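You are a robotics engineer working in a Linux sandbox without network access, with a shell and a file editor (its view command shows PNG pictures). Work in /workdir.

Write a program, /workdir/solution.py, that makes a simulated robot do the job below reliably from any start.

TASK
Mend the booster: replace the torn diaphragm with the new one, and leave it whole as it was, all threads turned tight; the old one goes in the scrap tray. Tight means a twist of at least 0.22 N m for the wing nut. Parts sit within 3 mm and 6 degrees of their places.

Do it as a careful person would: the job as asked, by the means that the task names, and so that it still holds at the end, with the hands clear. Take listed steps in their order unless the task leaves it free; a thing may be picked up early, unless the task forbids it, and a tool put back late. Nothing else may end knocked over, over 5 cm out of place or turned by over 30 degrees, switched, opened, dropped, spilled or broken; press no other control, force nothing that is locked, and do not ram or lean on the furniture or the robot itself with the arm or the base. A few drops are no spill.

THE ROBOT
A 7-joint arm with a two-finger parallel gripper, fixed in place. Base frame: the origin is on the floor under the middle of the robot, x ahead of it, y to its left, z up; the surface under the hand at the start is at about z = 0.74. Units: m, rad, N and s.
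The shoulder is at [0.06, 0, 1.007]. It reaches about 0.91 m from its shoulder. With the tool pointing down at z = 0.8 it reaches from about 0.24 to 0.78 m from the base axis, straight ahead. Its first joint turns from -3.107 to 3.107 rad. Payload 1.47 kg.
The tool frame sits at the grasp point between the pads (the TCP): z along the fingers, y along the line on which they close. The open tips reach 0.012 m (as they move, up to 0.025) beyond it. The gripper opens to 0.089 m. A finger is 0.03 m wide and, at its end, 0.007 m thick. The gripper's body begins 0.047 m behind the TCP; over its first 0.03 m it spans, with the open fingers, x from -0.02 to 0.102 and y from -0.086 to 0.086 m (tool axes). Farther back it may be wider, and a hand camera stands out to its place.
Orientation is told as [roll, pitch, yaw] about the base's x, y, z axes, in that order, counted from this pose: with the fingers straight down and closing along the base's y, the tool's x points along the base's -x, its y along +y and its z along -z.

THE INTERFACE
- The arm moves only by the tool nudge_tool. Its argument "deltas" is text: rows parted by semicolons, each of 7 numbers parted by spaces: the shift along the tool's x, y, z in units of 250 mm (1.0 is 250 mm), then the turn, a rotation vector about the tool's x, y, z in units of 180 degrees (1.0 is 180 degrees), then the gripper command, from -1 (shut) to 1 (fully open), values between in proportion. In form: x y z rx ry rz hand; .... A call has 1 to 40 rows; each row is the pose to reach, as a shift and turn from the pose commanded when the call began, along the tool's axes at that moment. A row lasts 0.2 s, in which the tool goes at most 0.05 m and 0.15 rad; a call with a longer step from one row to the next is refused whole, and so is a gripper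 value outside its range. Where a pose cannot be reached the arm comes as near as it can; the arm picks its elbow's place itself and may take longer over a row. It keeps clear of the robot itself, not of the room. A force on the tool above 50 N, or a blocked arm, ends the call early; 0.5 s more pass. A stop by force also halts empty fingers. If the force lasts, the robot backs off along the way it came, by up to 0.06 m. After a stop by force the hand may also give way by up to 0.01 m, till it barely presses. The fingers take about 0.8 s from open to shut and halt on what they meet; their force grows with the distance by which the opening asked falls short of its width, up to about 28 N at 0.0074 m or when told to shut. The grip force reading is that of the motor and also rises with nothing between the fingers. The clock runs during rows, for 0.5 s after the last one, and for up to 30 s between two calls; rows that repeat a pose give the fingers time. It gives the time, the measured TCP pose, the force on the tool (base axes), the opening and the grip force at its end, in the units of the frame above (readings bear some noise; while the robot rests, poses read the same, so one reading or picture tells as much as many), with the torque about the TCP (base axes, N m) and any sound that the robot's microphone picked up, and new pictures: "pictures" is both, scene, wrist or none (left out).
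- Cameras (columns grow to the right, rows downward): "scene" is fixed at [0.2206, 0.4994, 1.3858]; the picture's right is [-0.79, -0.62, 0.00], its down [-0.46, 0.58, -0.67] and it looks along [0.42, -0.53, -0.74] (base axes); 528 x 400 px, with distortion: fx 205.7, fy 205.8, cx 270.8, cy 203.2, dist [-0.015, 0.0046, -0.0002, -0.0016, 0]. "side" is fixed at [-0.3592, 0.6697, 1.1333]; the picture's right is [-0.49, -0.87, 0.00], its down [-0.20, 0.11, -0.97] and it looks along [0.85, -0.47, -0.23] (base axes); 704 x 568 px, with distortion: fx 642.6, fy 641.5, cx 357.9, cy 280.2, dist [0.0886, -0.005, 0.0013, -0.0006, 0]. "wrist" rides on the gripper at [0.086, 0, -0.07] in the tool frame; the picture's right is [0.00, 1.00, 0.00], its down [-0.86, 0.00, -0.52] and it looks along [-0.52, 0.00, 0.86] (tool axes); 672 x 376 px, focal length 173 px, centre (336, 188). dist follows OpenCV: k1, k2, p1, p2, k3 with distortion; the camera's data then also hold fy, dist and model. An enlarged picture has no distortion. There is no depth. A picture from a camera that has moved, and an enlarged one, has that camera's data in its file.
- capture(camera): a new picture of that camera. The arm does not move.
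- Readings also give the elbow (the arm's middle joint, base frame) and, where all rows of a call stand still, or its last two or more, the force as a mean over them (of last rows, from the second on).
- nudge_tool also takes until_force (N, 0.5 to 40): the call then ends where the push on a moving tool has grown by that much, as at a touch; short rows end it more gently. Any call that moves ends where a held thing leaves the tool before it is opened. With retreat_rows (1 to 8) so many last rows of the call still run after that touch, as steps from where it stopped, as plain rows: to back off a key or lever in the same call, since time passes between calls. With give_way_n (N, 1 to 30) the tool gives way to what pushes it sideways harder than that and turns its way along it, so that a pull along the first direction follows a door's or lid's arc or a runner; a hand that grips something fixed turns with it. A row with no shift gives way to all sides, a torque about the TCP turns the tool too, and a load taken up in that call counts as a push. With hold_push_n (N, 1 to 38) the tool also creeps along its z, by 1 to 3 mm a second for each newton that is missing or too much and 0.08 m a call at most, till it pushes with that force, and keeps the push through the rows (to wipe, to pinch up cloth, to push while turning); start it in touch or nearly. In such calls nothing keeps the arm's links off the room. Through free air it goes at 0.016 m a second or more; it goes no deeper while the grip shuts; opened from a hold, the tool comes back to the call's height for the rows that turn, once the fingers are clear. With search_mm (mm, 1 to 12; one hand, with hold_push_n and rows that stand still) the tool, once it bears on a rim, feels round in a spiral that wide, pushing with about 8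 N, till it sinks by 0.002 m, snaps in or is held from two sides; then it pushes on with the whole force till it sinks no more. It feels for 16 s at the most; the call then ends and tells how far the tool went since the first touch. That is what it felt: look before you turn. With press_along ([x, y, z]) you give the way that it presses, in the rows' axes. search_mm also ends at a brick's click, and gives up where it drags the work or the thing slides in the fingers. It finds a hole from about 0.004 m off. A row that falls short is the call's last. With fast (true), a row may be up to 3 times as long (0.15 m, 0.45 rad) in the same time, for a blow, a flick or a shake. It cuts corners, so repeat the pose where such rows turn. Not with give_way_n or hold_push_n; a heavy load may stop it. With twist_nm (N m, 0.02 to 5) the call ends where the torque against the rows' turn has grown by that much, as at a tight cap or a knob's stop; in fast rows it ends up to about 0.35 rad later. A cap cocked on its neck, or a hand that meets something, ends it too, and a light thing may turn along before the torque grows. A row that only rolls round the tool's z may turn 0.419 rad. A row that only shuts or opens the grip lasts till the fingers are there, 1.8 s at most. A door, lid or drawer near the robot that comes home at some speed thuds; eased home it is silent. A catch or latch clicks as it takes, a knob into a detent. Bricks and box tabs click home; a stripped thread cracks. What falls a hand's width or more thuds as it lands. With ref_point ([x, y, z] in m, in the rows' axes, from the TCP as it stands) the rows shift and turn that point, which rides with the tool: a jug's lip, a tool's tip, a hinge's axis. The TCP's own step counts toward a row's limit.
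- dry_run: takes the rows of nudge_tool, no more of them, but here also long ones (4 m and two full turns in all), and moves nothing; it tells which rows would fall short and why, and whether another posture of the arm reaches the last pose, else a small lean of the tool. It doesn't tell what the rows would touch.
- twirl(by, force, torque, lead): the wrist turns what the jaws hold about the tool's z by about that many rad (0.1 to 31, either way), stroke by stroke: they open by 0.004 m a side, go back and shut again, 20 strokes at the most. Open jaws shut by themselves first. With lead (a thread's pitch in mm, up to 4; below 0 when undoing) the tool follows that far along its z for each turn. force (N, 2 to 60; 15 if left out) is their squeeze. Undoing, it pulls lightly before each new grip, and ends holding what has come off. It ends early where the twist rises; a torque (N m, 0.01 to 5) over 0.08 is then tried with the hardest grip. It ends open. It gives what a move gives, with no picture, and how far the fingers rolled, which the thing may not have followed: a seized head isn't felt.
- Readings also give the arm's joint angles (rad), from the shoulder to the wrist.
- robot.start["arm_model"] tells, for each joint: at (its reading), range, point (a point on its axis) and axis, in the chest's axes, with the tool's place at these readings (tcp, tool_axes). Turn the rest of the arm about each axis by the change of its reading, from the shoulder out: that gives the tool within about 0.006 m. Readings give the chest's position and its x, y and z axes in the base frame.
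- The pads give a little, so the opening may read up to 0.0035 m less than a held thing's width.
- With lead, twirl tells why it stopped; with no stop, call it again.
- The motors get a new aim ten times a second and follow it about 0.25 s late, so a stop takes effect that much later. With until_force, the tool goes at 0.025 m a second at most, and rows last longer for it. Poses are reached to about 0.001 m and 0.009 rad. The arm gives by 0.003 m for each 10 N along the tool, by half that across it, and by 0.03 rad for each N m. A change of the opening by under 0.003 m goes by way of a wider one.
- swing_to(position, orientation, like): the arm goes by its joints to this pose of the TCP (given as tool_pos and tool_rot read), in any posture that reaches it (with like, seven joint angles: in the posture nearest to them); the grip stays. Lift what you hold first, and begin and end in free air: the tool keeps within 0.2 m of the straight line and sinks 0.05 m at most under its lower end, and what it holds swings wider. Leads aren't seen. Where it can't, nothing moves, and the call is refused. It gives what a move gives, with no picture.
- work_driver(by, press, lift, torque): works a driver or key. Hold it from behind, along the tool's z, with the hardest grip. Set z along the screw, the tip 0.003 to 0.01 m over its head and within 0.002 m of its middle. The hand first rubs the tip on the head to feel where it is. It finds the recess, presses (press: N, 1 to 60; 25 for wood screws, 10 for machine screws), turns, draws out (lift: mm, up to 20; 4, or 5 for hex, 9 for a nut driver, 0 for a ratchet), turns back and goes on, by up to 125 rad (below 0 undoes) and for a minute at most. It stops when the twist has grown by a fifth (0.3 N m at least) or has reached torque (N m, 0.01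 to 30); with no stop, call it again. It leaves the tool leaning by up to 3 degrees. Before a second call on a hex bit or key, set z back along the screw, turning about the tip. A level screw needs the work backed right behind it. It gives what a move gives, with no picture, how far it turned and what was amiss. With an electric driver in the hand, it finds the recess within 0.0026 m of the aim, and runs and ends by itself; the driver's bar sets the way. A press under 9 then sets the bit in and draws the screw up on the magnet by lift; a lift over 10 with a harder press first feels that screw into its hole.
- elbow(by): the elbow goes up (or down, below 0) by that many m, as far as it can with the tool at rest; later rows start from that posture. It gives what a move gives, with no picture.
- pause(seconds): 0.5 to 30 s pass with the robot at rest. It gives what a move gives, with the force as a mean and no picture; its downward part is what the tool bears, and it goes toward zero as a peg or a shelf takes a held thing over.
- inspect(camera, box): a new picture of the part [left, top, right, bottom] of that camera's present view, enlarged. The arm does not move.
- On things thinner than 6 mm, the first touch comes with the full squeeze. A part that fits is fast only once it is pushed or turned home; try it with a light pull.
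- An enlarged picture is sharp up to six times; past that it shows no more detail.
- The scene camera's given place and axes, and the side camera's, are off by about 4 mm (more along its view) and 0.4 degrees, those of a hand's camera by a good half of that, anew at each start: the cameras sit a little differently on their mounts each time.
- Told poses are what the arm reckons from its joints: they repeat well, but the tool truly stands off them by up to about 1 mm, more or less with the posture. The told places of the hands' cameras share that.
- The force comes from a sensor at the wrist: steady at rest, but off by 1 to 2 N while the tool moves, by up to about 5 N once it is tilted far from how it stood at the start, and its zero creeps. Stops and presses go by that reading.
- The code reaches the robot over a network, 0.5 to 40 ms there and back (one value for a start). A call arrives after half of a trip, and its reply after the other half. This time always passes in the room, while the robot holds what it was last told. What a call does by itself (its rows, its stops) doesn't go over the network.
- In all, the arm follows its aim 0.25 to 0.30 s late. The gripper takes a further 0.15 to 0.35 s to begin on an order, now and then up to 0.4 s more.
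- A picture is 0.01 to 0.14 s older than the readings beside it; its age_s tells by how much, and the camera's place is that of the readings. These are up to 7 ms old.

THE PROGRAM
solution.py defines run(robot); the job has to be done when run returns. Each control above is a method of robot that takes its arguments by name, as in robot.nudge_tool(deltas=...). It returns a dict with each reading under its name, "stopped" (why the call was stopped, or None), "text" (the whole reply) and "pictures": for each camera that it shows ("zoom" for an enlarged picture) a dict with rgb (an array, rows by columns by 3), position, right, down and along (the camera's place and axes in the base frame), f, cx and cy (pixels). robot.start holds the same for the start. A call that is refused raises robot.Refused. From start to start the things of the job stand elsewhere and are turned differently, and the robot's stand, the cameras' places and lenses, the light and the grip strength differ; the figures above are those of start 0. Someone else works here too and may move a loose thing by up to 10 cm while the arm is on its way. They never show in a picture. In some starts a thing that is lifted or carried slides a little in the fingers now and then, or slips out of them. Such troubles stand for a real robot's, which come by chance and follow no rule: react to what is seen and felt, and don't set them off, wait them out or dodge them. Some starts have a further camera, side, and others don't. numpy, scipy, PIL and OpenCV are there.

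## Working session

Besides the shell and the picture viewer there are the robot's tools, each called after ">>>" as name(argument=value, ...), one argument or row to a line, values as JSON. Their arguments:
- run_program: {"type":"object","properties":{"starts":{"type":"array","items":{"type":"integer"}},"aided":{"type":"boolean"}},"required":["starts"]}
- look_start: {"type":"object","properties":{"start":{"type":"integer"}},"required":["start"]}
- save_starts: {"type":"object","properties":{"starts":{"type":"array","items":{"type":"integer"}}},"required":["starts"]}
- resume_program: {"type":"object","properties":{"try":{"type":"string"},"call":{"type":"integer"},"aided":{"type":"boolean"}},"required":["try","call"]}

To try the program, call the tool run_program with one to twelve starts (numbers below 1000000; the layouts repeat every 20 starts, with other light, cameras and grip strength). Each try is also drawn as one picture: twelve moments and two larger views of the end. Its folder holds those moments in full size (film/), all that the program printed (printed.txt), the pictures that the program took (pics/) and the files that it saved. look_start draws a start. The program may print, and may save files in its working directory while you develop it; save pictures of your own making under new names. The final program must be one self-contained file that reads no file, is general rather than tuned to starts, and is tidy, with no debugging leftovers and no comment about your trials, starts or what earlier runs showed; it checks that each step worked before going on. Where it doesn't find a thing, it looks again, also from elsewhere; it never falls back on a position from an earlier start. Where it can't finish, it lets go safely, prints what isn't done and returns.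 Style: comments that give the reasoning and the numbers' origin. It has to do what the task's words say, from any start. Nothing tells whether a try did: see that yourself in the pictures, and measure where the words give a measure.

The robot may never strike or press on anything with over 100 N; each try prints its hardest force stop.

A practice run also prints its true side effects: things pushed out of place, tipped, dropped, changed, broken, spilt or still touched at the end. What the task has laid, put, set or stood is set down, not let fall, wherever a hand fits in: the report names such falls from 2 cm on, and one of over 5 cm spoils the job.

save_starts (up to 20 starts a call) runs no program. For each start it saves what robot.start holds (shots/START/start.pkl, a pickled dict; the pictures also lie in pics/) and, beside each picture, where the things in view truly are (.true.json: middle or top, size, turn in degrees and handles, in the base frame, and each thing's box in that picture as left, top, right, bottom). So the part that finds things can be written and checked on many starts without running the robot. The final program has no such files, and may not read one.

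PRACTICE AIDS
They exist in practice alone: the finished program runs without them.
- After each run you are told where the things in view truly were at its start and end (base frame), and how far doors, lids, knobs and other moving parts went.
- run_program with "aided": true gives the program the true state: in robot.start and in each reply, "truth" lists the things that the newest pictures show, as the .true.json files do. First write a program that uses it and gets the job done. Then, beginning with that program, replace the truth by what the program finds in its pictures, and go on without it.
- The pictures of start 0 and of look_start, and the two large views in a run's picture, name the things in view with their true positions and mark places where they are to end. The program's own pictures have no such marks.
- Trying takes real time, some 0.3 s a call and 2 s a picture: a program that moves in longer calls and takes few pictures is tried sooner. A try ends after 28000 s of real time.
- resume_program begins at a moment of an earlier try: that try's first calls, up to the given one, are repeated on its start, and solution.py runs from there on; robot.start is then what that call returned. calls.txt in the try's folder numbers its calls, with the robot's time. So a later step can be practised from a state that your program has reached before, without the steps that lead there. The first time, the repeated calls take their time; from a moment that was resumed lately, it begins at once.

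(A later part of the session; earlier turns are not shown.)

```bash
cd /workdir && wc -l src/*.py && cat src/f_job.py
```

```text
   221 src/a_geometry.py
   100 src/b_models.py
   233 src/c_vision.py
   161 src/d_arm.py
   572 src/e_bench.py
   603 src/f_job.py
  1890 total
# --------------------------------------------------------------------------------------
# The job.
# --------------------------------------------------------------------------------------

PITCH = 1.0 * MM         # of the studs' thread
THREAD_TOP = 152.1       # a nut slides down the stud's plain tip to this height (mm), and takes the thread there
NUT_ROOM = 46 * MM       # the opening at which the fingers turn past the wings, which span 36 mm
PAD = 15.5 * MM          # half a finger's width
DIP = -38                # degrees; leaning this far, the hand has its camera 8 mm over the fingertips
# The task asks for 0.22 N m. A nut holds by up to 0.15 less than the twist that turned it in, and a mean
# of readings scatters by 0.04. The fingers can give 0.8 or more, which does the thread no harm.
TIGHT = 0.5
# How the hand may lean to set a thing down: about its y, or about its x till the knuckles come near the bench.
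LEANS = step(np.radians([(0, 0, 0, 0, angle, 0) for angle in range(DIP, 81, 2)]
                        + [(0, 0, 0, angle, 0, 0) for angle in (-45, 45)]))


class Job(Scene):

    # ---- taking things ----

    def best_grasp(self, thing):
        """The grasp with the most room and the least turning: the hand's pose in the thing's axes,
        the opening to come down with, and whether the thing can be put in place from that grasp; or None."""
        arm, options = self.arm, []
        easy = self.handy_yaws(thing.pose[:3, 3])[0]
        plain = [(turn, 0, True) for turn in range(0, 180, 15 if thing in (self.old, self.new) else 180)]
        for (turn, shift, proper), flip in itertools.product(plain + [(*g, False) for g in thing.askew], (0, 180)):
            grasp = thing.grasp((turn + flip) * DEG, shift * MM)
            hand = level(thing.pose) @ grasp
            if arm.reaches(hand):
                cost = abs(wrap(yaw_of(hand) - easy)) + 10 * (not proper)
                if thing is self.new:    # between the studs the palm has most room when it stands across their line
                    cost += 3 * abs(wrap(turn * DEG, 60 * DEG))
                options += [(cost, grasp, thing.width + 20 * MM, proper),
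                            (cost + 1, grasp, thing.width + 9 * MM, proper)]
        most, best = (-MM if thing.on_pump() else max(self.least_room() - 5 * MM, -MM)), None
        for _, grasp, opening, proper in sorted(options, key=lambda option: option[0]):
            if most > (MM if thing.on_pump() or not proper else 6 * MM):
                break
            room = self.clearance(level(thing.pose) @ grasp, opening, thing)
            if room > most + MM:
                most, best = room, (grasp, opening, proper)
        return best

    def least_room(self):
        """The room to leave round the fingers. After a setback it grows, for a fall may have shifted the
        neighbours. The last tries make do with hardly any, since the hand comes down on guard."""
        return (2, 2, 4, 6, 2, 0)[self.setbacks] * MM

    def shut_on(self, thing):
        self.arm.set_grip(0)
        if abs(self.arm.opening - thing.width) > 3 * MM:
            raise Trouble("the fingers missed the %s" % thing.name)

    def pick_up(self, thing, grasp, opening):
        """Grip the upright thing and lift it clear."""
        arm = self.arm
        self.travel(self.aloft(level(thing.pose) @ grasp), opening)
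        # A last look, from close by: it is the most exact, and someone may have moved the thing meanwhile.
        for _ in range(2):
            seen = thing.pose
            arm.settle(raised(level(seen) @ grasp, thing.shape.corners[:, 2].max() - thing.tips + 8 * MM))
            if not self.measure(thing, seen, [4 * MM, 4 * MM, 0, 0, 0, 6 * DEG]):
                raise Trouble("the %s is no longer where it was" % thing.name)
            if gap(seen, thing.pose) < 1.5 * MM:
                break
        if not arm.glide((level(thing.pose) @ grasp)[2, 3]):
            raise Trouble("the fingers met something beside the %s" % thing.name)
        self.shut_on(thing)
        if thing in self.nuts and thing.on_pump():
            self.unscrew(thing)
        self.lift(thing)
        self.in_hand[1, 3] = 0    # the jaws have centred the thing between them

    def lift(self, thing):
        arm = self.arm
        self.held, arm.load, self.in_hand = thing, arm.opening, inv(arm.pose) @ thing.pose
        if not arm.glide(self.free_height(thing), force=12):
            raise Trouble("the %s is caught" % thing.name)

    def take(self, thing):
        """Get a proper grip on the thing. If it has fallen over or lies in a tight corner, it is first set right."""
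        for _ in range(6):
            self.find(thing)
            if self.setbacks:
                self.check_neighbours(thing)
            grasp, opening, proper = not thing.fallen() and self.best_grasp(thing) or [None] * 3
            if grasp is not None:
                self.pick_up(thing, grasp, opening)
                if proper:
                    return
                self.park(thing)
            elif self.pinch(thing):
                self.turn_over(thing)
            else:
                self.drag_out(thing)
        raise Trouble("the hand gets no proper grip on the %s" % thing.name)

    def check_neighbours(self, thing):
        """Measure the loose parts beside a thing anew; it may have pushed them as it fell."""
        for t in self.standing(thing, self.body, self.tray):
            if not (t.on_pump() or t.fallen()) and distance(thing.shape, thing.pose, t.shape, t.pose) < 30 * MM:
                self.measure(t, t.pose, [15 * MM, 15 * MM, 0, 0, 0, t.period / 2], AGREED)

    def free_height(self, thing):
        """How high the hand must go for the held thing to be off the studs, or just off the bench."""
        if gap(thing.pose, self.body.pose) < 0.08 and thing.pose[2, 3] > self.level_of(50):
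            return self.level_of(STUD_TOP + 8) + self.hang(self.arm.aim)
        return self.arm.aim[2, 3] + 10 * MM

    def check_hold(self):
        """Measure how the held thing lies in the hand. It can slide along the pads and swivel between them."""
        thing, arm = self.held, self.arm
        view = self.close_view(thing.shape, arm.pose @ self.in_hand, 10 * MM)
        near = [(shape, T) for shape, T in self.blockers(thing) if gap(T, arm.pose) < 0.1]
        # The search runs in the hand's axes, about the middle of the pads' hold.
        pads = pose(z=4 * MM - tip_reach(thing.width))
        in_pads = inv(pads) @ self.in_hand
        shape = thing.shape.seen_from(in_pads)
        # A nut turns till its wings meet the pads; what is held by a round side turns freely.
        spin = (1 if thing is self.bar else 22 if thing in self.nuts else 18) * DEG
        T, support = view.locate(shape, arm.pose @ pads, [13 * MM, 0.8 * MM, 10 * MM, 0, 25 * DEG, spin], near, tries=8)
        if support < 0.3:
            raise Trouble("the %s lies oddly in the fingers" % thing.name)
        self.in_hand = inv(arm.pose) @ T @ in_pads

    # ---- putting things ----

    def release(self, spare=9 * MM):
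        """Open a little, so as to push nothing aside, and go straight up."""
        thing, arm = self.held, self.arm
        thing.pose = arm.pose @ self.in_hand
        self.held = None
        if abs(arm.aim[2, 1]) > 0.5:    # one finger is under the thing and near the bench; it is drawn out lengthwise
            arm.set_grip(arm.load + 7 * MM)
            arm.move(arm.aim @ pose(z=12 * MM))
        else:
            arm.set_grip(arm.load + spare)
        self.come_up()

    def set_down(self, target):
        """Lower the held thing onto a surface, and let go once that is felt."""
        arm = self.arm
        self.check_hold()
        hand = target @ inv(self.in_hand)
        # If the thing has slid up between the pads, the fingertips touch first.
        hand = raised(hand, max(0, target[2, 3] - hand_shape(round(arm.load / MM), False).lowest(hand)))
        self.travel(raised(hand, 25 * MM + max(0, self.level_of(12) - target[2, 3])))
        touched = arm.touch_down(hand[2, 3], beyond=12 * MM)
        if not touched or arm.pose[2, 3] > hand[2, 3] + 8 * MM:
            arm.move(self.aloft(arm.aim))
            return False
        self.release()
        return True

    def spots(self):
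        """Points of the bench beside and before the pump, the nearest first."""
        spots = grid(span(0.32, 0.02), self.bench.ahead * np.arange(-0.04, 0.145, 0.02), [0])
        return apply(self.body.pose, sorted(spots, key=np.linalg.norm))

    def has_room(self, thing, T, room):
        """Whether the bench is bare round the thing at T; room is 1 for a comfortable margin."""
        return (self.bench.depth_in(self.bench.bare, apply(T, thing.shape.points)).min() > 15 * MM * room
                and all(distance(thing.shape, T, t.shape, t.pose) > 30 * MM * room for t in self.standing()))

    def free_places(self, thing):
        """Bare places on the bench for the held thing: roomy ones first, and of those the nearest to the pump."""
        arm = self.arm
        for room, spot in itertools.product((1, 0.5, 0.2), self.spots()):
            for yaw in self.handy_yaws(spot):
                target = pose(*spot, yaw + self.yaw_in_hand())
                hand = target @ inv(self.in_hand)
                again = pose(*spot, yaw) @ thing.grasp()
                if (all(map(arm.reaches, (hand, self.aloft(hand), again))) and self.has_room(thing, target, room)
                        and all(self.clearance(T, thing.width + 20 * MM) > 12 * MM * room for T in (hand, again))):
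                    yield target
                    break

    def yaw_in_hand(self):
        """Of the turns of the held thing that its plain grip allows, the one nearest to its present turn."""
        yaw = yaw_of(level(self.in_hand))
        return yaw if self.held in (self.old, self.new) else yaw - wrap(yaw, np.pi)

    def park(self, thing):
        """Set the held thing down on the bench."""
        if tilt_of(self.in_hand) > 35 * DEG:
            return self.turn_over(thing)
        for target in itertools.islice(apart(self.free_places(thing)), 3):
            with contextlib.suppress(Short):
                self.travel(self.aloft(target @ inv(self.in_hand)))
                if self.set_down(target):
                    thing.pose = target
                    return
        raise Trouble("there is no free place for the %s" % thing.name)

    def take_off(self, thing):
        if thing not in self.nuts and not self.setbacks:
            self.bench.note(self.wide_view(), self.blockers())
        self.take(thing)
        self.park(thing)
        self.find(thing)

    def in_tray(self):
        inside = (inv(self.tray.pose) @ self.old.shape.footing(self.old.pose))[:3, 3]
        return (np.abs(inside) < np.array([42, 27, 8]) * MM).all()

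    def scrap(self, thing):
        """Lay the torn diaphragm in the tray, near its middle, the jaws closing the way that has most room."""
        arm = self.arm
        if self.setbacks > 2 and thing.pose is not None and self.in_tray():    # it fell in, and lies too awkwardly
            return
        self.take(thing)
        self.find(self.tray)
        options = []
        for x, y, turn in grid((0, -15 * MM, 15 * MM), (0, -12 * MM, 12 * MM), np.arange(8) * np.pi / 4):
            target = self.tray.pose @ pose(x, y, TRAY_FLOOR, turn + yaw_of(level(self.in_hand)))
            hand = target @ inv(self.in_hand)
            if arm.reaches(hand) and arm.reaches(self.aloft(hand)):
                options.append((np.hypot(x, y) + 0.01 * abs(arm.wrist_at(hand) - arm.wrist), target, hand))
        for _, target, hand in sorted(options, key=lambda option: option[0]):
            if self.clearance(hand, thing.width + 9 * MM) > 3 * MM:
                self.travel(self.aloft(hand))
                if self.set_down(target):
                    thing.pose = target
                    self.find(thing)
                    self.find(self.tray)
                    if self.in_tray():
                        return
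                break
        raise Trouble("the torn diaphragm did not get into the tray")

    def seat_pose(self, thing):
        """The thing's place, turned, if its symmetry allows, as suits the hand that holds it."""
        arm = self.arm
        if thing in self.nuts:
            # Screwing starts with the wrist a quarter turn before its middle.
            return pose(*thing.seat[:3, 3], arm.bearing(thing.seat) - np.pi / 2 + yaw_of(level(self.in_hand)))
        turns = np.arange(3) * thing.period if thing is self.new else [0]
        options = [thing.seat @ pose(yaw=turn) for turn in turns]
        return min(options, key=lambda T: abs(wrap(yaw_of(level(T @ inv(self.in_hand))) - yaw_of(thing.seat), np.pi))
                   + 5 * (not arm.reaches(T @ inv(self.in_hand))))

    def insert(self, thing, entry_mm, seat_mm):
        """Lower the held thing past the height where it must find its way in, down to where it comes to rest."""
        arm = self.arm

        def hand_for(height_mm):
            return at_height(self.seat_pose(thing), self.level_of(height_mm)) @ inv(self.in_hand)

        def take_aim(height_mm):
            """Aim, and aim again as long as a look shows that the thing has shifted in the fingers."""
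            for _ in range(4):
                before = self.in_hand
                arm.settle(hand_for(height_mm))
                self.check_hold()
                if np.abs(apply(self.in_hand - before, thing.shape.corners))[:, :2].max() < 0.8 * MM:
                    break

        self.travel(self.aloft(hand_for(STUD_TOP + 8)))
        for attempt in range(4):
            self.check_hold()
            if self.clearance(hand_for(seat_mm), thing.width + 9 * MM) < -MM:
                break
            if entry_mm < STUD_TOP - 20:
                arm.settle(hand_for(STUD_TOP + 8))
                if not arm.glide(hand_for(entry_mm + 8)[2, 3]):
                    break
            take_aim(entry_mm + 8)
            rest, entry = hand_for(seat_mm)[2, 3], hand_for(entry_mm)[2, 3]
            touched = arm.touch_down(entry, beyond=5 * MM)
            if not touched and seat_mm < entry_mm - 15:
                # With one hole on its stud and the other beside it the part tips, and soon it would jam.
                self.check_hold()
                if tilt_of(arm.pose @ self.in_hand) > 4 * DEG:
                    arm.glide(hand_for(STUD_TOP + 8)[2, 3], force=15)
                    continue
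            touched = touched or arm.touch_down(rest)
            if touched and arm.pose[2, 3] > rest + 2.5 * MM:
                touched = arm.touch_down(arm.pose[2, 3] - 2 * MM, beyond=5 * MM) or arm.touch_down(rest)
            # A first miss may be due to a late slide, which a new look tells better than groping does.
< truncated lines 289-332 >
...1] + right[1]) / 2, tip_reach(width)), width, depth[0]

    def best_lean(self, thing, in_hand, width):
        """The lean at which the hand sets the thing down most nearly upright, and the tilt that is then left."""
        up = LEANS[:, 2, :3]
        low, hand = ((points @ up.T).min(0) for points in (apply(in_hand, thing.shape.corners),
                                                           hand_shape(round(width / MM), True).corners))
        tilts = np.where(low < hand + 2 * MM, np.arccos(np.clip(up @ in_hand[:3, 2], -1, 1)), np.pi)
        return LEANS[tilts.argmin()], tilts.min()

    def pinch(self, thing):
        """Grip the thing so that it can be set upright, leaning no more than that takes; False if there is no way."""
        arm, options = self.arm, []
        for hand, width, depth in self.pinches(thing):
            if arm.reaches(hand):
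                left = self.best_lean(thing, inv(hand) @ thing.pose, width)[1]
                cost = max(left, 30 * DEG) + 0.2 * tilt_of(hand) + 0.02 * abs(arm.wrist_at(hand)) - depth / MM * DEG
                options.append((cost, hand, width))
        for _, hand, width in sorted(options, key=lambda option: option[0]):
            opening = width + 12 * MM
            if (distance(hand_shape(round(opening / MM), True), hand, thing.shape, thing.pose) > 2 * MM
                    and self.clearance(hand, opening, thing) > self.least_room() and self.can_lean(hand)):
                break
        else:
            return False
        self.lean_over(hand, opening)
        arm.settle(raised(hand, 30 * MM))
        if not arm.glide(hand[2, 3]):
            raise Trouble("the fingers met something beside the %s" % thing.name)
        arm.set_grip(0)
        if arm.opening < 5 * MM:
            raise Trouble("the fingers missed the %s" % thing.name)
        self.lift(thing)
        self.come_up()
        return True

    def turning_places(self, thing):
        """Poses at which the leaning hand has room to set the held thing down, and the thing to tip over."""
        arm, lean = self.arm, self.best_lean(thing, self.in_hand, self.arm.load)[0]
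        fingers = hand_shape(round(arm.load / MM), True)
        height = -min(thing.shape.lowest(lean @ self.in_hand), fingers.lowest(lean) - 2.5 * MM)
        yaws = yaw_of(self.body.pose) + span(180, 15)[1:] * DEG
        for room, spot, yaw in itertools.product((1, 0.5, 0.2), self.spots(), yaws):
            hand = raised(pose(*spot, yaw) @ lean, height)
            # The wrist must not lean toward the shoulder, which would bring it low. It is to stay in front
            # of the pump, and short of the bench's ends, where the forearm meets nothing.
            x, y, _ = apply(inv(self.body.pose) @ hand, [0, 0, 0.3])
            below = apply(self.body.pose, [[x, self.bench.ahead * 0.12, 0]])
            if (self.bench.ahead * y > 0.11 and self.bench.covers(below)[0]
                    and (apply(hand, [0, 0, arm.wrist_up]) - arm.shoulder) @ hand[:3, 2] > -0.03
                    and self.can_lean(hand)):
                lands = at_height(thing.shape.toppled(hand @ self.in_hand), spot[2])
                if (all(self.has_room(thing, T, room) for T in (lands, hand @ self.in_hand))
                        and all(self.clearance(T, OPEN) > 12 * MM * room for T in (hand, level(hand)))):
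                    yield hand

    def turn_over(self, thing):
        """Set down a pinched thing, as nearly upright as the hand can lean."""
        arm = self.arm
        for hand in itertools.islice(apart(self.turning_places(thing)), 3):
            with contextlib.suppress(Short):
                self.lean_over(hand)
                arm.settle(raised(hand, 20 * MM))
                arm.touch_down(hand[2, 3], beyond=MM)
            if np.linalg.norm((arm.pose - hand)[:3, 3]) < 8 * MM:
                self.release(20 * MM)
                thing.pose = at_height(thing.shape.toppled(thing.pose), self.level_of())
                return
            self.come_up()
        raise Trouble("the hand has no room to turn the %s over" % thing.name)

    def ways_out(self, thing):
        """Shifts that take a thing along the bench past everything else, those that end in most room first."""
        points, ways = apply(thing.pose, thing.shape.points), []
        on_rim = abs(thing.pose[2, 2]) < 0.35 and thing not in self.nuts
        least = np.minimum(self.rooms(thing, thing.pose), 3 * MM) - 2.5 * MM
        for angle in span(180, 20)[1:] * DEG:
            way = np.array([np.cos(angle), np.sin(angle), 0])
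            if on_rim and abs(way @ thing.pose[:3, 2]) < 0.95:    # it is to tip over, not to roll away
                continue
            for length in np.arange(0.01, 0.105, 0.01):
                rooms = self.rooms(thing, pose(*length * way) @ thing.pose)
                if (rooms < least).any():
                    break
                room = min(rooms.min(), self.bench.depth_in(self.bench.bare, points + length * way).min(), 40 * MM)
                if room > 8 * MM and length > 0.025:
                    ways.append((length * way, room - 0.1 * length))
        return [shift for shift, _ in sorted(ways, key=score, reverse=True)]

    def drag_out(self, thing):
        """Draw a thing that the hand has no room to grip into the open, under the shut fingertips."""
        arm, points = self.arm, apply(thing.pose, thing.shape.points)
        top = points[points[:, 2] > points[:, 2].max() - 4 * MM]
        for shift in self.ways_out(thing)[:12] if points[:, 2].min() < self.level_of(20) else ():
            # Pulled by a point ahead of its middle, the thing follows straight.
            spot = np.r_[(0.6 * top.mean(0) + 0.4 * top[(top @ shift).argmax()])[:2], top[:, 2].max()]
            for lean, yaw in grid((0, -15, 15, -30, 30), span(180, 30)[1:]) * DEG:
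                start = pose(*spot, yaw_of(self.body.pose) + yaw) @ leaning(lean)
                start = start @ pose(-PAD * np.sign(lean), 0, tip_reach(0))    # leaning, they touch with a corner
                if all(self.can_lean(T) and self.clearance(T, 0, thing) > 3 * MM
                       for T in (pose(*share * shift) @ start for share in (0, 0.5, 1))):
                    self.lean_over(start, 0.0)
                    arm.move(raised(start, 20 * MM))
                    if arm.touch_down(start[2, 3] + 3 * MM, beyond=spot[2] - self.level_of(2)):
                        arm.slide(shift)
                        thing.pose = pose(*shift) @ thing.pose
                    self.come_up()
                    return
        raise Trouble("the hand has no room to take the %s" % thing.name)

    # ---- the wing nuts ----

    def over_stud(self, nut, yaw):
        """The hand's pose for gripping a nut on its stud."""
        return pose(*nut.seat[:2, 3], nut.pose[2, 3], yaw) @ nut.grasp()

    def regrip(self, nut, way):
        """Let go, turn back past the wings to make room for a stroke that way (1: undoing), and grip the hub again."""
        arm = self.arm
        start = self.over_stud(nut, yaw_of(level(arm.aim)))
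        rows = [(arm.aim, NUT_ROOM), (start, NUT_ROOM)]
        if way * arm.wrist_at(arm.aim) < -0.8:
            rows += arm.rolls(start, -way * np.pi, 0, NUT_ROOM)
        arm.load = None
        if not arm.send(rows + [rows[-1], (rows[-1][0], 0)]) or abs(arm.opening - nut.width) > 3 * MM:
            raise Trouble("the fingers missed the %s" % nut.name)

    def turn_nut(self, nut, angle, rest=0, **options):
        """Turn the gripped nut (above 0: undoing) and follow its thread."""
        arm, before = self.arm, self.arm.aim
        rise = max(angle / (2 * np.pi) * PITCH, min(nut.seat[2, 3] - nut.pose[2, 3], 0))
        rows = arm.rolls(before, angle, rise, 0)
        arm.send(rows + rows[-1:] * rest, **options)
        turned = angle / 2 + wrap(yaw_of(inv(before) @ arm.aim) - angle / 2)
        nut.pose = raised(nut.pose @ pose(yaw=turned), rise * turned / angle)

    def stroke(self, nut, way, most=np.pi, **options):
        """Turn the nut that way till the wrist stands a quarter turn from its middle."""
        room = np.pi / 2 + way * self.arm.wrist_at(self.arm.aim)
        self.turn_nut(nut, way * np.clip(room, 0.01, most), **options)

    def holds_to_thread(self):
        """Pull lightly. The arm gives by 1 mm for 2 N, so a nut on its thread stays, and a free one comes along."""
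        arm = self.arm
        start, z, force = arm.aim, arm.pose[2, 3], arm.force[2]
        arm.follow([raised(start, 4 * MM)], rest=2)
        holds = arm.pose[2, 3] < z + 2 * MM and arm.force[2] < force - 2.5
        arm.follow([start])
        return holds

    def unscrew(self, nut):
        """Undo the gripped nut in half turns till it comes free."""
        arm = self.arm
        for _ in range(24):
            self.stroke(nut, 1)
            nut.pose = at_height(nut.pose, min(nut.pose[2, 3], self.level_of(THREAD_TOP)))
            start = arm.aim
            if nut.pose[2, 3] > self.level_of(THREAD_TOP - 0.6) and not self.holds_to_thread():
                # A nut may catch on the plain tip and stop the move, and come along all the same.
                arm.glide(start[2, 3] + 12 * MM, force=9)
                if arm.pose[2, 3] > start[2, 3] + 3 * MM:
                    nut.pose = level(arm.pose) @ inv(nut.grasp())
                    return
                arm.follow([start])
            self.regrip(nut, 1)
        raise Trouble("the %s does not come off" % nut.name)

    def screw_on(self, nut):
        """Set the nut on its stud and run it down to the bar by counted turns.

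        The bar rests on the head's boss alone, so a nut that went on till it met resistance would tip it."""
        arm = self.arm
        self.take(nut)
        self.insert(nut, STUD_TOP, THREAD_TOP)
        # The first half turn is made about the stud, leaning on it, however the nut lies in the fingers.
        axis, start = pose(*nut.seat[:2, 3]), raised(arm.aim, -1.5 * MM)
        arm.follow([axis @ pose(yaw=-k * np.pi / 23, z=-k * PITCH / 46) @ inv(axis) @ start for k in range(24)])
        nut.pose = pose(*nut.seat[:2, 3], self.level_of(THREAD_TOP) - PITCH / 2, yaw_of(level(arm.pose @ self.in_hand)))
        self.held, threaded = None, False
        for strokes in range(20):
            self.regrip(nut, -1)
            self.stroke(nut, -1, twist_nm=TIGHT)
            threaded = threaded or self.holds_to_thread()
            if not threaded and strokes == 2:
                raise Trouble("the %s did not take the thread" % nut.name)
            if not threaded:
                nut.pose = at_height(nut.pose, self.level_of(THREAD_TOP))
            if nut.pose[2, 3] < nut.seat[2, 3] + PITCH / 2:
                arm.set_grip(NUT_ROOM)
                arm.move(self.aloft(arm.aim))
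                return
        raise Trouble("the %s binds before it is down" % nut.name)

    def tighten(self, nut):
        """Turn the nut in small steps till it bears the twist with the hand at rest."""
        arm = self.arm
        self.go_over(nut, nut.pose)
        if not self.measure(nut, nut.pose, [1.6 * MM, 1.6 * MM, 1.6 * MM, 0, 0, 45 * DEG]):
            raise Trouble("the %s is not on its stud" % nut.name)
        hands = [self.over_stud(nut, yaw_of(nut.pose) + turn) for turn in (0, np.pi)]
        hand = min(hands, key=lambda T: abs(arm.wrist_at(T) + 0.6))
        self.travel(self.aloft(hand), NUT_ROOM)
        arm.settle(raised(hand, 26 * MM))
        if not arm.glide(hand[2, 3]):
            raise Trouble("the fingers met something beside the %s" % nut.name)
        zero = self.mean_twist()
        self.shut_on(nut)
        # The hub slips between the pads by 0.3 rad before the wings bear on them.
        self.turn_nut(nut, -0.2)
        for _ in range(150):
            # The twist grows by about 0.5 N m a radian, and by 4 against a nut that is tight already.
            self.turn_nut(nut, -0.08 if arm.twist - zero < TIGHT - 0.1 else -0.04, rest=2)
            if arm.twist - zero > TIGHT - 0.05 and self.mean_twist() - zero > TIGHT:
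                arm.set_grip(NUT_ROOM)
                arm.move(self.aloft(arm.aim))
                return
            if arm.wrist_at(arm.aim) > arm.WRIST_ROOM - 0.2:
                self.regrip(nut, -1)
        raise Trouble("the %s does not get tight" % nut.name)

    def mean_twist(self):
        """The mean of four readings; single ones scatter by 0.07 N m while the wings bear on the pads."""
        return np.mean([self.arm.twist] + [self.robot.pause(seconds=0.5)["wrist_torque"][2] for _ in range(3)])

    # ---- the whole ----

    def let_go(self):
        """After trouble: set down what is held, open the fingers and come clear."""
        arm = self.arm
        if self.held and arm.load:
            arm.glide(self.aloft(arm.aim)[2, 3], force=15)
            self.park(self.held)
        elif self.held:
            # The search for a fallen thing starts straight below the fingers.
            thing, self.held = self.held, None
            thing.pose = at_height(level(arm.pose @ self.in_hand), self.level_of())
            if thing.on_pump():
                thing.pose = at_height(thing.seat, self.level_of(THREAD_TOP)) if thing in self.nuts else thing.seat
        arm.set_grip(min(max(arm.opening + 9 * MM, 30 * MM), OPEN))
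        if self.body.pose is not None:
            self.come_up()

    def stand_clear(self):
        place = self.body.pose[:3, 3] + [0, 0, 0.3]
        place[:2] += 0.25 * (self.arm.shoulder - place)[:2]
        self.travel(pose(*place, self.handy_yaws(place)[0]))

    def steps(self):
        first, second = self.nuts
        return ([("look round", self.survey)]
                + [("take off the " + t.name, functools.partial(self.take_off, t))
                   for t in (first, second, self.bar, self.head, self.plate)]
                + [("put the torn diaphragm in the tray", functools.partial(self.scrap, self.old))]
                + [("put on the " + t.name, functools.partial(self.put_on, t))
                   for t in (self.new, self.plate, self.head, self.bar)]
                + [("screw on the " + t.name, functools.partial(self.screw_on, t)) for t in self.nuts]
                + [("tighten the " + t.name, functools.partial(self.tighten, t)) for t in (first, second, first)]
                + [("stand clear", self.stand_clear)])


def run(robot):
    job = Job(robot)
    todo = job.steps()
    while todo and job.setbacks < 6:
        name, action = todo[0]
        try:
            if job.setbacks:
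                job.let_go()
            action()
            todo, job.setbacks = todo[1:], 0
        except (Trouble, robot.Refused) as why:
            print("Could not %s: %s" % (name, why))
            job.setbacks += 1
    if todo:
        with contextlib.suppress(Trouble, robot.Refused):
            job.let_go()
        print("Not done: " + "; ".join(name for name, _ in todo))
    else:
        print("The booster is mended.")
```

```bash
cd /workdir && sed -i 's/A nut holds by up to 0.15 less than the twist that turned it in, and a mean/A nut holds by up to 0.2 less than the twist that turned it in, and a mean/' src/f_job.py && sed -n 8,14p src/f_job.py && dev/build.sh final && awk 'length>120' solution.py | wc -l && rm -rf dev/src_v7 && cp -r src dev/src_v7 && cp solution.py dev/final_v7.py && grep -n -i -E "open\(|pickle|truth|debug|trial|start [0-9]|import " solution.py
```

```text
PAD = 15.5 * MM          # half a finger's width
DIP = -38                # degrees; leaning this far, the hand has its camera 8 mm over the fingertips
# The task asks for 0.22 N m. A nut holds by up to 0.2 less than the twist that turned it in, and a mean
# of readings scatters by 0.04. The fingers can give 0.8 or more, which does the thread no harm.
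TIGHT = 0.5
# How the hand may lean to set a thing down: about its y, or about its x till the knuckles come near the bench.
LEANS = step(np.radians([(0, 0, 0, 0, angle, 0) for angle in range(DIP, 81, 2)]
1901 lines
0
13:import contextlib
14:import copy
15:import functools
16:import itertools
18:import cv2
19:import numpy as np
20:from scipy.spatial import ConvexHull
21:from scipy.spatial.transform import Rotation
1170:            for trial in (T, near), (T, near * [1, 1, 0, 0, 0, 1]), (second, near):
1171:                found.append(judged(*fit(lie.look, views, *trial, 3 * MM, around)[:2], lie))
```

```bash
cd /workdir && cat src/a_geometry.py src/b_models.py
```

```text
"""Mend the booster: replace its torn diaphragm with the new one.

The pump is a stack on two studs: diaphragm, valve plate, head, clamp bar and two wing nuts.
The robot takes the stack apart, sets the parts on bare places of the bench, lays the torn
diaphragm in the tray, builds the stack up again with the new one, and tightens the nuts.

Things are found with the hand camera alone, by fitting the outlines of simple solids to its
pictures. Each part is looked at before it is gripped, again in the fingers before it is put
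down, and once more afterwards. Every last approach is made on guard, by force. A step that
fails raises Trouble; the hand then lets go safely and the step starts anew with a fresh look.
"""

import contextlib
import copy
import functools
import itertools

import cv2
import numpy as np
from scipy.spatial import ConvexHull
from scipy.spatial.transform import Rotation

MM = 0.001
DEG = np.pi / 180


# --------------------------------------------------------------------------------------
# Poses are 4 x 4 matrices.
# --------------------------------------------------------------------------------------

def pose(x=0.0, y=0.0, z=0.0, yaw=0.0):
    c, s = np.cos(yaw), np.sin(yaw)
    return np.array([[c, -s, 0, x], [s, c, 0, y], [0, 0, 1, z], [0, 0, 0, 1.0]])


def step(six):
    """The pose of a shift and a rotation vector; many of them give many poses."""
    six = np.asarray(six, float)
    out = np.zeros(six.shape[:-1] + (4, 4))
    out[..., :3, :3] = Rotation.from_rotvec(six[..., 3:]).as_matrix()
    out[..., :3, 3] = six[..., :3]
    out[..., 3, 3] = 1
    return out


def unstep(T):
    return np.r_[T[:3, 3], Rotation.from_matrix(T[:3, :3]).as_rotvec()]


def inv(T):
    return np.linalg.inv(T)


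def apply(T, points):
    return np.asarray(points) @ T[:3, :3].T + T[:3, 3]


def raised(T, by):
    return pose(z=by) @ T


def at_height(T, z):
    return raised(T, z - T[2, 3])


def yaw_of(T):
    return np.arctan2(T[1, 0], T[0, 0])


def tilt_of(T):
    return np.arccos(np.clip(T[2, 2], -1, 1))


def level(T):
    """The upright pose nearest to T."""
    return pose(*T[:3, 3], np.arctan2(T[1, 0] - T[0, 1], T[0, 0] + T[1, 1]))


def leaning(angle):
    """A turn about y; above 0 it lifts the hand's camera."""
    return step([0, 0, 0, 0, angle, 0])


def gap(A, B):
    """How far apart two poses are, seen from above."""
    return float(np.hypot(*(A[:2, 3] - B[:2, 3])))


def apart(poses, least=0.08):
    """Those of the poses that do not lie near an earlier one."""
    given = []
    for T in poses:
        if all(gap(T, other) > least for other in given):
            given.append(T)
            yield T


def wrap(angle, period=2 * np.pi):
    return (angle + period / 2) % period - period / 2


def grid(*axes):
    return np.stack(np.meshgrid(*axes, indexing="ij"), -1).reshape(-1, len(axes))


def span(half, pitch):
    n = int(round(half / pitch))
    return np.arange(-n, n + 1) * pitch


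# --------------------------------------------------------------------------------------
# Shapes serve both to fit outlines to pictures and to keep the hand clear of things.
# --------------------------------------------------------------------------------------

def ring(r, z, x=0.0, y=0.0):
    n = 4 * int(np.clip(r, 4, 12))
    a = np.arange(n) * 2 * np.pi / n
    return np.c_[x + r * np.cos(a), y + r * np.sin(a), np.full(n, float(z))]


def lathe(*profile, x=0.0, y=0.0):
    """A round solid from its (radius, height) pairs."""
    return np.vstack([ring(r, z, x, y) for r, z in profile])


def block(xs, ys, zs):
    return grid(xs, ys, zs).astype(float)


def rounded(half_x, half_y, r, z):
    """The outline of a rectangle with round corners."""
    a = np.radians([q + k for q in (0, 90, 180, 270) for k in (1, 22, 45, 68, 89)])
    x, y = np.cos(a), np.sin(a)
    return np.c_[np.sign(x) * (half_x - r) + r * x, np.sign(y) * (half_y - r) + r * y, np.full(len(a), float(z))]


def both(*clouds):
    """Each cloud of points, and the same half a turn round."""
    return [c * s for c in clouds for s in ([1, 1, 1], [-1, -1, 1])]


class Shape:
    """Convex solids (point clouds) with closed lines and coloured spots on them, all given in mm.

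    contrast: how much brighter its "light" spots are than its "dark" ones. paint: its colour, if it has but one."""

    def __init__(self, solids, lines=(), tints=None, contrast=1.0, paint=None, pitch=1.5):
        self.solids, self.lines, self.contrast, self.paint = list(solids), list(lines), contrast, paint
        self.tints = {name: np.asarray(spots, float) for name, spots in (tints or {}).items()}
        self.corners = np.vstack(self.solids) * MM
        self.radius = np.hypot(*self.corners[:, :2].T).max()
        self.planes, edges = [], []
        for cloud in self.solids:
            hull = ConvexHull(cloud)
            normals = hull.equations[:, :3]
            self.planes.append(np.unique(np.round(hull.equations * [1, 1, 1, MM], 7), axis=0))
            for i, k in itertools.product(range(len(normals)), range(3)):
                j = hull.neighbors[i, k]
                if j > i and normals[i] @ normals[j] < 0.9999:
                    edges.append((*cloud[np.delete(hull.simplices[i], k)], normals[i], normals[j]))
        for line in self.lines:
            edges += [(a, b, np.zeros(3), np.zeros(3)) for a, b in zip(line, np.roll(line, 1, 0))]
        rows = []
        for a, b, left, right in edges:
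            length = np.linalg.norm(b - a)
            n = max(1, int(round(length / pitch)))
            rows += [np.r_[(a + (b - a) * (k + 0.5) / n) * MM, (b - a) / n * MM, left, right] for k in range(n)]
        rows = np.array(rows)
        # An edge shows only where no other solid lies against it or covers it.
        at, out = rows[:, :3], 0.3 * MM
        beside = [at + out * (a - 0.3 * b) for a, b in ((rows[:, 6:9], rows[:, 9:]), (rows[:, 9:], rows[:, 6:9]))]
        covered = np.minimum(*map(self.distance, beside)) < -0.01 * MM
        rows = rows[~covered & (self.distance(at) > -0.2 * MM)]
        self.points, self.runs, self.left, self.right = np.split(rows, 4, axis=1)

    def seen_from(self, T):
        """The same shape in other axes, in which its pose is T."""
        moved, turn = copy.copy(self), T[:3, :3].T
        moved.corners, moved.points = apply(T, self.corners), apply(T, self.points)
        moved.runs, moved.left, moved.right = self.runs @ turn, self.left @ turn, self.right @ turn
        moved.planes = [p @ inv(T) for p in self.planes]
        moved.tints = {name: apply(T, spots * MM) / MM for name, spots in self.tints.items()}
        return moved

    def lowest(self, T):
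        return (self.corners @ T[2, :3]).min() + T[2, 3]

    def footing(self, T):
        """The upright pose right under the middle of the shape at T."""
        corners = apply(T, self.corners)
        return pose(*(corners.min(0) + corners.max(0))[:2] / 2, self.lowest(T))

    def toppled(self, T):
        """Where the shape comes to lie when it tips from T onto its underside."""
        corners = apply(T, self.corners)
        pivot = corners[corners[:, 2].argmin()]
        return pose(*pivot, yaw_of(level(T))) @ pose(*-apply(inv(T), pivot)[:2])

    def distance(self, points):
        """A lower bound of the distance from each point to the shape; below 0 inside."""
        return np.min([(points @ p[:, :3].T + p[:, 3]).max(1) for p in self.planes], axis=0)

    def hides(self, points, eye, skin=0.15 * MM):
        """Which points the shape, less a thin skin, hides from the eye."""
        hidden = np.zeros(len(points), bool)
        for p in self.planes:
            start = points @ p[:, :3].T + p[:, 3] + skin
            rate = (eye - points) @ p[:, :3].T + 1e-12
            cross = -start / rate
            enter = np.where(rate < 0, cross, 0).max(1).clip(0, None)
            leave = np.where(rate > 0, cross, 1).min(1).clip(None, 1)
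            hidden |= enter < leave
        return hidden

    def outline(self, eye):
        """Which edge points show from the eye: silhouettes, folds of over 35 degrees, and lines."""
        ray = eye - self.points
        left, right = (ray * self.left).sum(1), (ray * self.right).sum(1)
        fold = (self.left * self.right).sum(1) < np.cos(35 * DEG)
        shown = np.flatnonzero((left * right < 0) | (fold & (left >= 0) & (right >= 0)))
        return shown[~self.hides(self.points[shown], eye)]
# --------------------------------------------------------------------------------------
# The things and the hand. Sizes (mm) were measured by fitting outlines to close pictures
# taken from several sides. Each thing's origin is the middle of its underside, and its
# x runs along the line of the studs.
# --------------------------------------------------------------------------------------

STUD = 36          # the studs stand this far to either side of the pump's axis
STUD_TOP = 158.8
PISTONS = np.array([(13 * np.cos(a), 13 * np.sin(a)) for a in np.radians([90, 210, 330])])


def lugs(low, high):
    return both(lathe((8.5, low), (8.5, high), x=STUD), block((22, STUD), (-7, 7), (low, high)))


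def barb(*profile):
    return lathe(*profile)[:, [0, 2, 1]] + [0, 0, 9.7]


def diaphragm(colour, contrast):
    on, between = np.c_[PISTONS, [18] * 3], np.c_[-1.3 * PISTONS, [18] * 3]
    return Shape([lathe((26, 6.4), (26, 16.6), (25, 17.5), (23, 18)), lathe((16, 0), (16, 6.4))],
                 [ring(6.55, 18, x, y) for x, y in PISTONS], {colour: on, "light": on, "dark": between}, contrast)


def joined(*placed, **looks):
    """One shape from (shape, x, z) triples."""
    return Shape([solid + [x, 0, z] for shape, x, z in placed for solid in shape.solids],
                 [line + [x, 0, z] for shape, x, z in placed for line in shape.lines], **looks)


BODY = Shape([block((-69.8, 69.8), (-54.8, 54.8), (0, 5.7)), lathe((28.5, 5.7), (28.5, 78.5))]
             + both(*(lathe((7.2, 5.7), (7.2, 7.7), x=57, y=y) for y in (-42, 42)),
                    block((26, 44.7), (-9, 9), (62.8, 75)),
                    lathe((3, 75), (3, STUD_TOP - 1.3), (2, STUD_TOP), x=STUD)),
             [ring(17.1, 78.5)], pitch=2.5)

NEW_DIAPHRAGM = diaphragm("white", contrast=1.0)     # white pistons on black
OLD_DIAPHRAGM = diaphragm("ochre", contrast=0.15)    # ochre pistons on brown

VALVES = [(x, y, 14) for x in (-13, 13) for y in (-9, 9)]
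PLATE = Shape([lathe((26, 0), (26, 14))] + lugs(3, 11),
              both(ring(3.65, 11, STUD)) + [ring(r, 14) for r in (5.55, 22.1, 23.6)]
              + [ring(5.55, z, x, y) for x, y, z in VALVES], tints={"red": VALVES})

HEAD = Shape([lathe((26, 0), (26, 15.7), (23.5, 18.2), (19, 20.9), (14, 22)), lathe((14, 16), (14, 31.8))]
             + lugs(0.6, 8.6) + both(barb((7.6, 22), (7.6, 33.5)), barb((5.7, 33.5), (5.7, 39), (4.3, 46))),
             both(ring(3.65, 8.6, STUD)),
             tints={"red": [(0, y, 12) for y in (31, 36, 41)], "blue": [(0, -y, 12) for y in (31, 36, 41)]})

BAR = Shape([block((-46.9, 46.9), (-9.9, 9.9), (0, 10))], both(ring(3.85, 10, STUD)))

WING = np.array([(x, y, z) for y in (-1.8, 1.8)
                 for x, z in ((6, 2), (11, 3), (18, 12), (17.4, 20.3), (13.4, 21.3), (6.8, 11.4))])
NUT = Shape([lathe((7.55, 0), (7.55, 10.3), (6.95, 11.4))] + both(WING), [ring(3.4, 11.4)], pitch=1.0)

# Of the smooth tray only the silhouette shows; its walls matter to the fingers alone.
TRAY = Shape(both(block((-64, 64), (47.5, 50.5), (0, 24)), block((62.5, 66), (-49, 49), (0, 24)))
             + [block((-63, 63), (-48, 48), (0, 4))], pitch=3)
TRAY_OUTLINE = Shape([np.vstack([rounded(66.5 - inset, 51 - inset, 12.5 - inset, z)
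                                 for inset, z in ((2, 0), (0, 21), (0.6, 22.5), (1.8, 23.3), (3, 23.5))])],
                     pitch=3, tints={"red": np.c_[grid((-48, 0, 48), (-34, 34)), [12] * 6]}, paint="red")
TRAY_FLOOR = 4 * MM

# Heights of the parts' undersides over the bench when the pump is whole.
SEATS = {"diaphragm": 72, "plate": 90, "head": 104, "bar": 136, "nut": 146}
WHOLE_PUMP = joined((BODY, 0, 0), (OLD_DIAPHRAGM, 0, SEATS["diaphragm"]), (PLATE, 0, SEATS["plate"]),
                    (HEAD, 0, SEATS["head"]), (BAR, 0, SEATS["bar"]), pitch=2.5,
                    tints={"blue": [(x, y, 6) for x in (-62, -40, 40, 62) for y in (-28, 28)]
                           + [(x, y, 6) for x in (-30, 0, 30) for y in (-47, 47)]})

# The hand's frame is the tool's, turned upright: z points up, the jaws close along y, and
# the camera stands out on the -x side.
FLIP = np.diag([-1.0, 1, -1, 1])
OPEN = 0.0888


def tip_reach(opening):
    """How far the fingertips reach beyond the TCP; the fingers swing on links of 55 mm."""
    def swing(width):
        return np.sqrt(0.055 ** 2 - (width / 2 - 0.0089) ** 2)
    return 0.012 + swing(opening) - swing(OPEN)


@functools.lru_cache(None)
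def hand_shape(opening_mm, whole):
    """The fingers and the palm, which hide things from the camera; if whole, also the rest of the hand."""
    y, tip, share = opening_mm / 2, -tip_reach(opening_mm * MM) / MM, opening_mm * MM / OPEN
    link = np.vstack([block((-14, 14), (y + 3, y + 19), (tip + 38, tip + 52)),
                      block((-14, 14), (52 + 34 * share,), (37 + 28 * share,)), block((-14, 14), (12, 50), (70,))])
    solids = both(block((-15.5, 15.5), (y, y + 6.5), (tip, tip + 40)),
                  block((-10, 10), (y + 6, y + 14), (tip + 9, tip + 45)), link)
    solids.append(np.vstack([block((-28, 22), (-51, 51), (45,)), block((-37, 37), (-51, 51), (150,))]))
    if whole:
        solids += [block((33, 56), (-25, 25), (80, 116)), block((-110, -75), (-13, 13), (63, 96)),
                   block((-85, -37), (-13, 13), (88, 125)), lathe((45, 150), (45, 295))]
    return Shape(solids, pitch=6)


OPEN_HAND = hand_shape(round(OPEN / MM), True)
```

```bash
cd /workdir && grep -n -w "trial" src/*.py; grep -n -w "guess" src/e_bench.py | head; cat src/d_arm.py; sed -n 286,335p src/f_job.py
```

```text
src/e_bench.py:447:            for trial in (T, near), (T, near * [1, 1, 0, 0, 0, 1]), (second, near):
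src/e_bench.py:448:                found.append(judged(*fit(lie.look, views, *trial, 3 * MM, around)[:2], lie))
462:        for guess in self.guesses(thing) if best[1] < CERTAIN else ():
463:            best = max(best, self.recognise(thing, *guess), key=score)
# --------------------------------------------------------------------------------------
# The arm.
# --------------------------------------------------------------------------------------

class Trouble(Exception):
    """A step did not work."""


class Short(Trouble):
    """The arm fell short of a pose."""


class Arm:
    """Moves the hand. Rows count from the pose last commanded, so that pose is kept, as aim."""

    SHIFT, TURN, ROLL = 0.04, 0.14, 0.40    # per row, a little under the interface's limits
    TOUCH = 6.0                             # N; the reading is off by up to 2 N in motion
    WRIST_ROOM = 2.6                        # of the last joint's 3.05 rad; wrist_at errs by up to 0.4

    def __init__(self, robot):
        self.robot = robot
        self.note(robot.start)
        self.aim, self.grip = self.pose, OPEN
        self.load = None    # the opening at which a part is being held
        model = robot.start["arm_model"]
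        _, shoulder, _, elbow, _, wrist, last = np.array(model["point"])
        self.shoulder = shoulder @ np.array(robot.start["chest axes"]) + robot.start["chest position"]
        self.length = np.linalg.norm(elbow - shoulder) + np.linalg.norm(wrist - elbow)
        flange = -np.array(model["axis"][6])
        self.wrist_up = abs((wrist - model["tcp"]) @ flange)
        self.wrist_back = np.linalg.norm(np.cross(wrist - last, flange))

    def note(self, reply):
        self.pose = pose(*reply["tool_pos"])
        self.pose[:3, :3] = Rotation.from_euler("xyz", reply["tool_rot"]).as_matrix()
        self.force = np.array(reply.get("mean force") or reply["force"])
        self.twist, self.opening = reply["wrist_torque"][2], reply["opening"]
        self.wrist, self.elbow = reply["joint angles"][6], np.array(reply["elbow"])

    def bearing(self, T):
        return np.arctan2(*(T[:2, 3] - self.shoulder[:2])[::-1])

    def wrist_at(self, T):
        """About where the last joint stands at this pose: at 0 the camera points away from the shoulder."""
        return wrap(self.bearing(T) - yaw_of(level(T)) - np.pi)

    def reaches(self, T):
        flange = apply(T, [0, 0, self.wrist_up]) - self.shoulder
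        out = np.linalg.norm(np.cross(flange, T[:3, 2]))
        return (out > 0.22 and np.hypot(out - self.wrist_back, flange @ T[:3, 2]) < self.length - 2 * MM
                and abs(self.wrist_at(T)) < self.WRIST_ROOM)

    def raise_elbow(self):
        """From move to move the elbow drifts to one side, and would end up jammed against the robot's body."""
        if abs(apply(inv(pose(*self.shoulder, self.bearing(self.pose))), self.elbow)[1]) > 0.09:
            self.note(self.robot.elbow(by=0.3))

    def send(self, rows, **options):
        """Run rows of (pose, opening) in one call; True if nothing stopped it."""
        start, lines, before = self.aim, [], np.zeros(3)
        for T, opening in rows:
            six = unstep(inv(start @ FLIP) @ T @ FLIP)
            angle = np.linalg.norm(six[3:])
            if angle > 2 and six[3:] @ before < 0:    # at half a turn, keep to the way round taken so far
                six[3:] *= 1 - 2 * np.pi / angle
            before = six[3:]
            lines.append(" ".join("%.6f" % v for v in (*six[:3] / 0.25, *six[3:] / np.pi, 2 * opening / OPEN - 1)))
        reply = self.robot.nudge_tool(deltas=";".join(lines), **options)
        self.note(reply)
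        self.aim, self.grip = rows[-1]
        if reply["stopped"]:
            # A guarded move is straight up or down, and its aim stays on that line.
            self.aim = at_height(start, self.pose[2, 3]) if "row's line" in reply["stopped"] else self.pose
        if self.load and self.opening < self.load - 4 * MM:
            self.load = None
            raise Trouble("the part slipped out of the fingers")
        if "out of reach" in reply["text"]:
            self.aim = self.pose
            raise Short("the arm does not reach that far")
        return not reply["stopped"]

    def follow(self, poses, pace=SHIFT, rest=0, **options):
        """Go through the poses in rows of at most pace (m); True if nothing stopped the hand."""
        rows, last = [], self.aim
        for T, longest in zip(poses, np.broadcast_to(pace, len(poses))):
            six = unstep(inv(last) @ T)
            n = int(max(np.linalg.norm(six[:3]) / longest, np.linalg.norm(six[3:]) / self.TURN) + 0.999) or 1
            rows += [(last @ step(six * k / n), self.grip) for k in range(1, n + 1)]
            last = T
        # A row's rotation vector is ambiguous from half a turn on, and 21 rows turn by less than that.
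        most = 38 if "until_force" in options else 21
        calls = [rows[k:k + most] for k in range(0, len(rows), most)]
        calls[-1] = calls[-1] + rows[-1:] * rest
        return all(self.send(call, **options) for call in calls)

    def move(self, *poses):
        """Go through the poses in free air."""
        if not self.follow(poses, rest=1):
            raise Trouble("the hand met something on its way")
        # In free air the hand comes within 1.5 mm of its aim; a larger miss means that the aim was misjudged.
        miss = unstep(inv(self.aim) @ self.pose)
        if np.linalg.norm(miss[:3]) > 2.2 * MM or np.linalg.norm(miss[3:]) > 0.015:
            self.aim = self.pose

    def settle(self, target):
        """Reach a pose as well as the joints allow: they stick, and then move by about 1 mm."""
        self.move(target)
        for _ in range(2):
            miss = unstep(inv(self.pose) @ target)
            if np.linalg.norm(miss[:2]) < 0.7 * MM and np.linalg.norm(miss[3:]) < 0.008:
                break
            self.move(self.aim @ step(0.7 * miss))

    def line(self, target, count=12):
        """Even steps from the aim to the target, turning the way for which the wrist has room."""
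        here = self.wrist + wrap(self.wrist_at(self.aim) - self.wrist)
        turn = wrap(self.bearing(target) - self.bearing(self.aim)) - (self.wrist_at(target) - here)
        lean = unstep(pose(yaw=-turn) @ target @ inv(self.aim)) * [0, 0, 0, 1, 1, 1]
        poses = []
        for share in np.arange(1, count + 1) / count:
            poses.append(pose(yaw=share * turn) @ step(share * lean) @ self.aim)
            poses[-1][:3, 3] = (1 - share) * self.aim[:3, 3] + share * target[:3, 3]
        return poses

    def glide(self, z, force=TOUCH):
        """Go straight up or down to a height, on guard; True if the way was free."""
        return self.follow([at_height(self.aim, z)], pace=5 * MM, until_force=force)

    def touch_down(self, z, beyond=9 * MM):
        """Go down to where a touch is due at height z, the last of it slowly; True if something was touched."""
        near = min(z + 3 * MM, self.aim[2, 3])
        return not self.follow([at_height(self.aim, near), at_height(self.aim, z - beyond)],
                               pace=[4 * MM, 1 * MM], until_force=self.TOUCH)

    def feel_in(self):
        """Have the robot feel for the hole that the held part has just missed; True if the part sank in."""
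        down = (self.aim @ FLIP)[:3, :3].T @ [0, 0, -1]
        if not self.send([(self.aim, self.grip)] * 30, hold_push_n=8, search_mm=3.5, press_along=down.tolist()):
            return True
        self.aim = self.pose
        self.move(raised(self.aim, 8 * MM))
        return False

    def slide(self, shift):
        """Move sideways, slowly, bearing lightly on what is under the fingertips."""
        down = (self.aim @ FLIP)[:3, :3].T @ [0, 0, -1]
        rows = [(pose(*shift * share) @ self.aim, self.grip) for share in np.linspace(-0.2, 1, 38).clip(0, 1)]
        self.send(rows, hold_push_n=5, press_along=down.tolist())
        self.aim = self.pose

        """Open or shut the fingers; such a row lasts till they are there."""
        if opening > 0:
            self.load = None
        if abs(opening - self.grip) > 0.5 * MM:
            self.send([(self.aim, min(opening, OPEN))] * 3)

    def rolls(self, start, angle, rise, opening):
        """Rows that turn the hand about its own axis (above 0: anticlockwise from above) as it rises."""
        n = int(abs(angle) / self.ROLL) + 1
        return [(raised(start @ pose(yaw=angle * k / n), rise * k / n), opening) for k in range(1, n + 1)]
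            arm.glide(hand_for(STUD_TOP + 8)[2, 3], force=15)
        raise Trouble("the %s did not go in" % thing.name)

    def put_on(self, thing):
        """Put the new diaphragm into its recess, or a part onto the studs."""
        self.take(thing)
        seat_mm = (thing.seat[2, 3] - self.level_of()) / MM
        self.insert(thing, seat_mm + 6.5 if thing is self.new else STUD_TOP, seat_mm)
        self.release()
        self.go_over(thing, thing.seat)
        if not (self.measure(thing, thing.pose, [3 * MM] * 3 + [2 * DEG, 2 * DEG, 5 * DEG]) and thing.seated()):
            raise Trouble("the %s does not sit right" % thing.name)

    # ---- things that have fallen over, or that an upright hand cannot get at ----
    # The hand grips such a thing while it leans one way, and sets it down while it leans the
    # other way. That turns it by some 107 degrees, and from there it tips onto its underside.
    # The bar on its edge is leant sideways by 45 degrees; it loses its balance at 27.

    def pinches(self, thing):
        """The grips on a thing with the jaws closing level: the hand's pose, the width, and how far
        inside the pads' edges the handle lies."""
        T = thing.pose
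        points, floor = apply(T, thing.shape.points), thing.shape.lowest(T)
        for (point, axis), lean, x in itertools.product(thing.handles, span(DIP, DIP / 3) * DEG, span(10, 5) * MM):
            at, along = apply(T, np.multiply(point, MM)), T[:3, :3] @ axis
            yaws = np.arctan2(along[1], along[0]) + [0, np.pi]
            for yaw in yaw_of(T) + span(180, 15)[1:] * DEG if abs(along[2]) > 0.97 else yaws:
                # Leaning pads reach down with a corner only, which is to stay 1.5 mm off the bench.
                tips = pose(*at, yaw) @ leaning(lean) @ pose(x, 0, -7 * MM)
                tips = at_height(tips, max(tips[2, 3], floor + 1.5 * MM + PAD * abs(np.sin(lean))))
                inside = apply(inv(tips), np.vstack([at, points]))
                depth = np.minimum(PAD - np.abs(inside[:, 0]), inside[:, 2])
                # The pads must cover the handle and meet it at opposite places, the same if they are 1.5 mm off.
                sure, maybe = inside[depth > 1.5 * MM], inside[depth > -1.5 * MM]
                if depth[0] > 2.5 * MM and np.ptp(maybe[:, 1]) < np.ptp(sure[:, 1]) + 1.5 * MM:
                    ys = sure[:, 1]
                    left, right = (sure[np.abs(ys - y) < 0.5 * MM].mean(0) for y in (ys.min(), ys.max()))
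                    width = right[1] - left[1]
                    if 8 * MM < width < 60 * MM and np.linalg.norm((right - left)[::2]) < 0.4 * width:
                        yield tips @ pose(0, (left[1] + right[1]) / 2, tip_reach(width)), width, depth[0]

    def best_lean(self, thing, in_hand, width):
        """The lean at which the hand sets the thing down most nearly upright, and the tilt that is then left."""
        up = LEANS[:, 2, :3]
        low, hand = ((points @ up.T).min(0) for points in (apply(in_hand, thing.shape.corners),
                                                           hand_shape(round(width / MM), True).corners))
        tilts = np.where(low < hand + 2 * MM, np.arccos(np.clip(up @ in_hand[:3, 2], -1, 1)), np.pi)
        return LEANS[tilts.argmin()], tilts.min()

    def pinch(self, thing):
```

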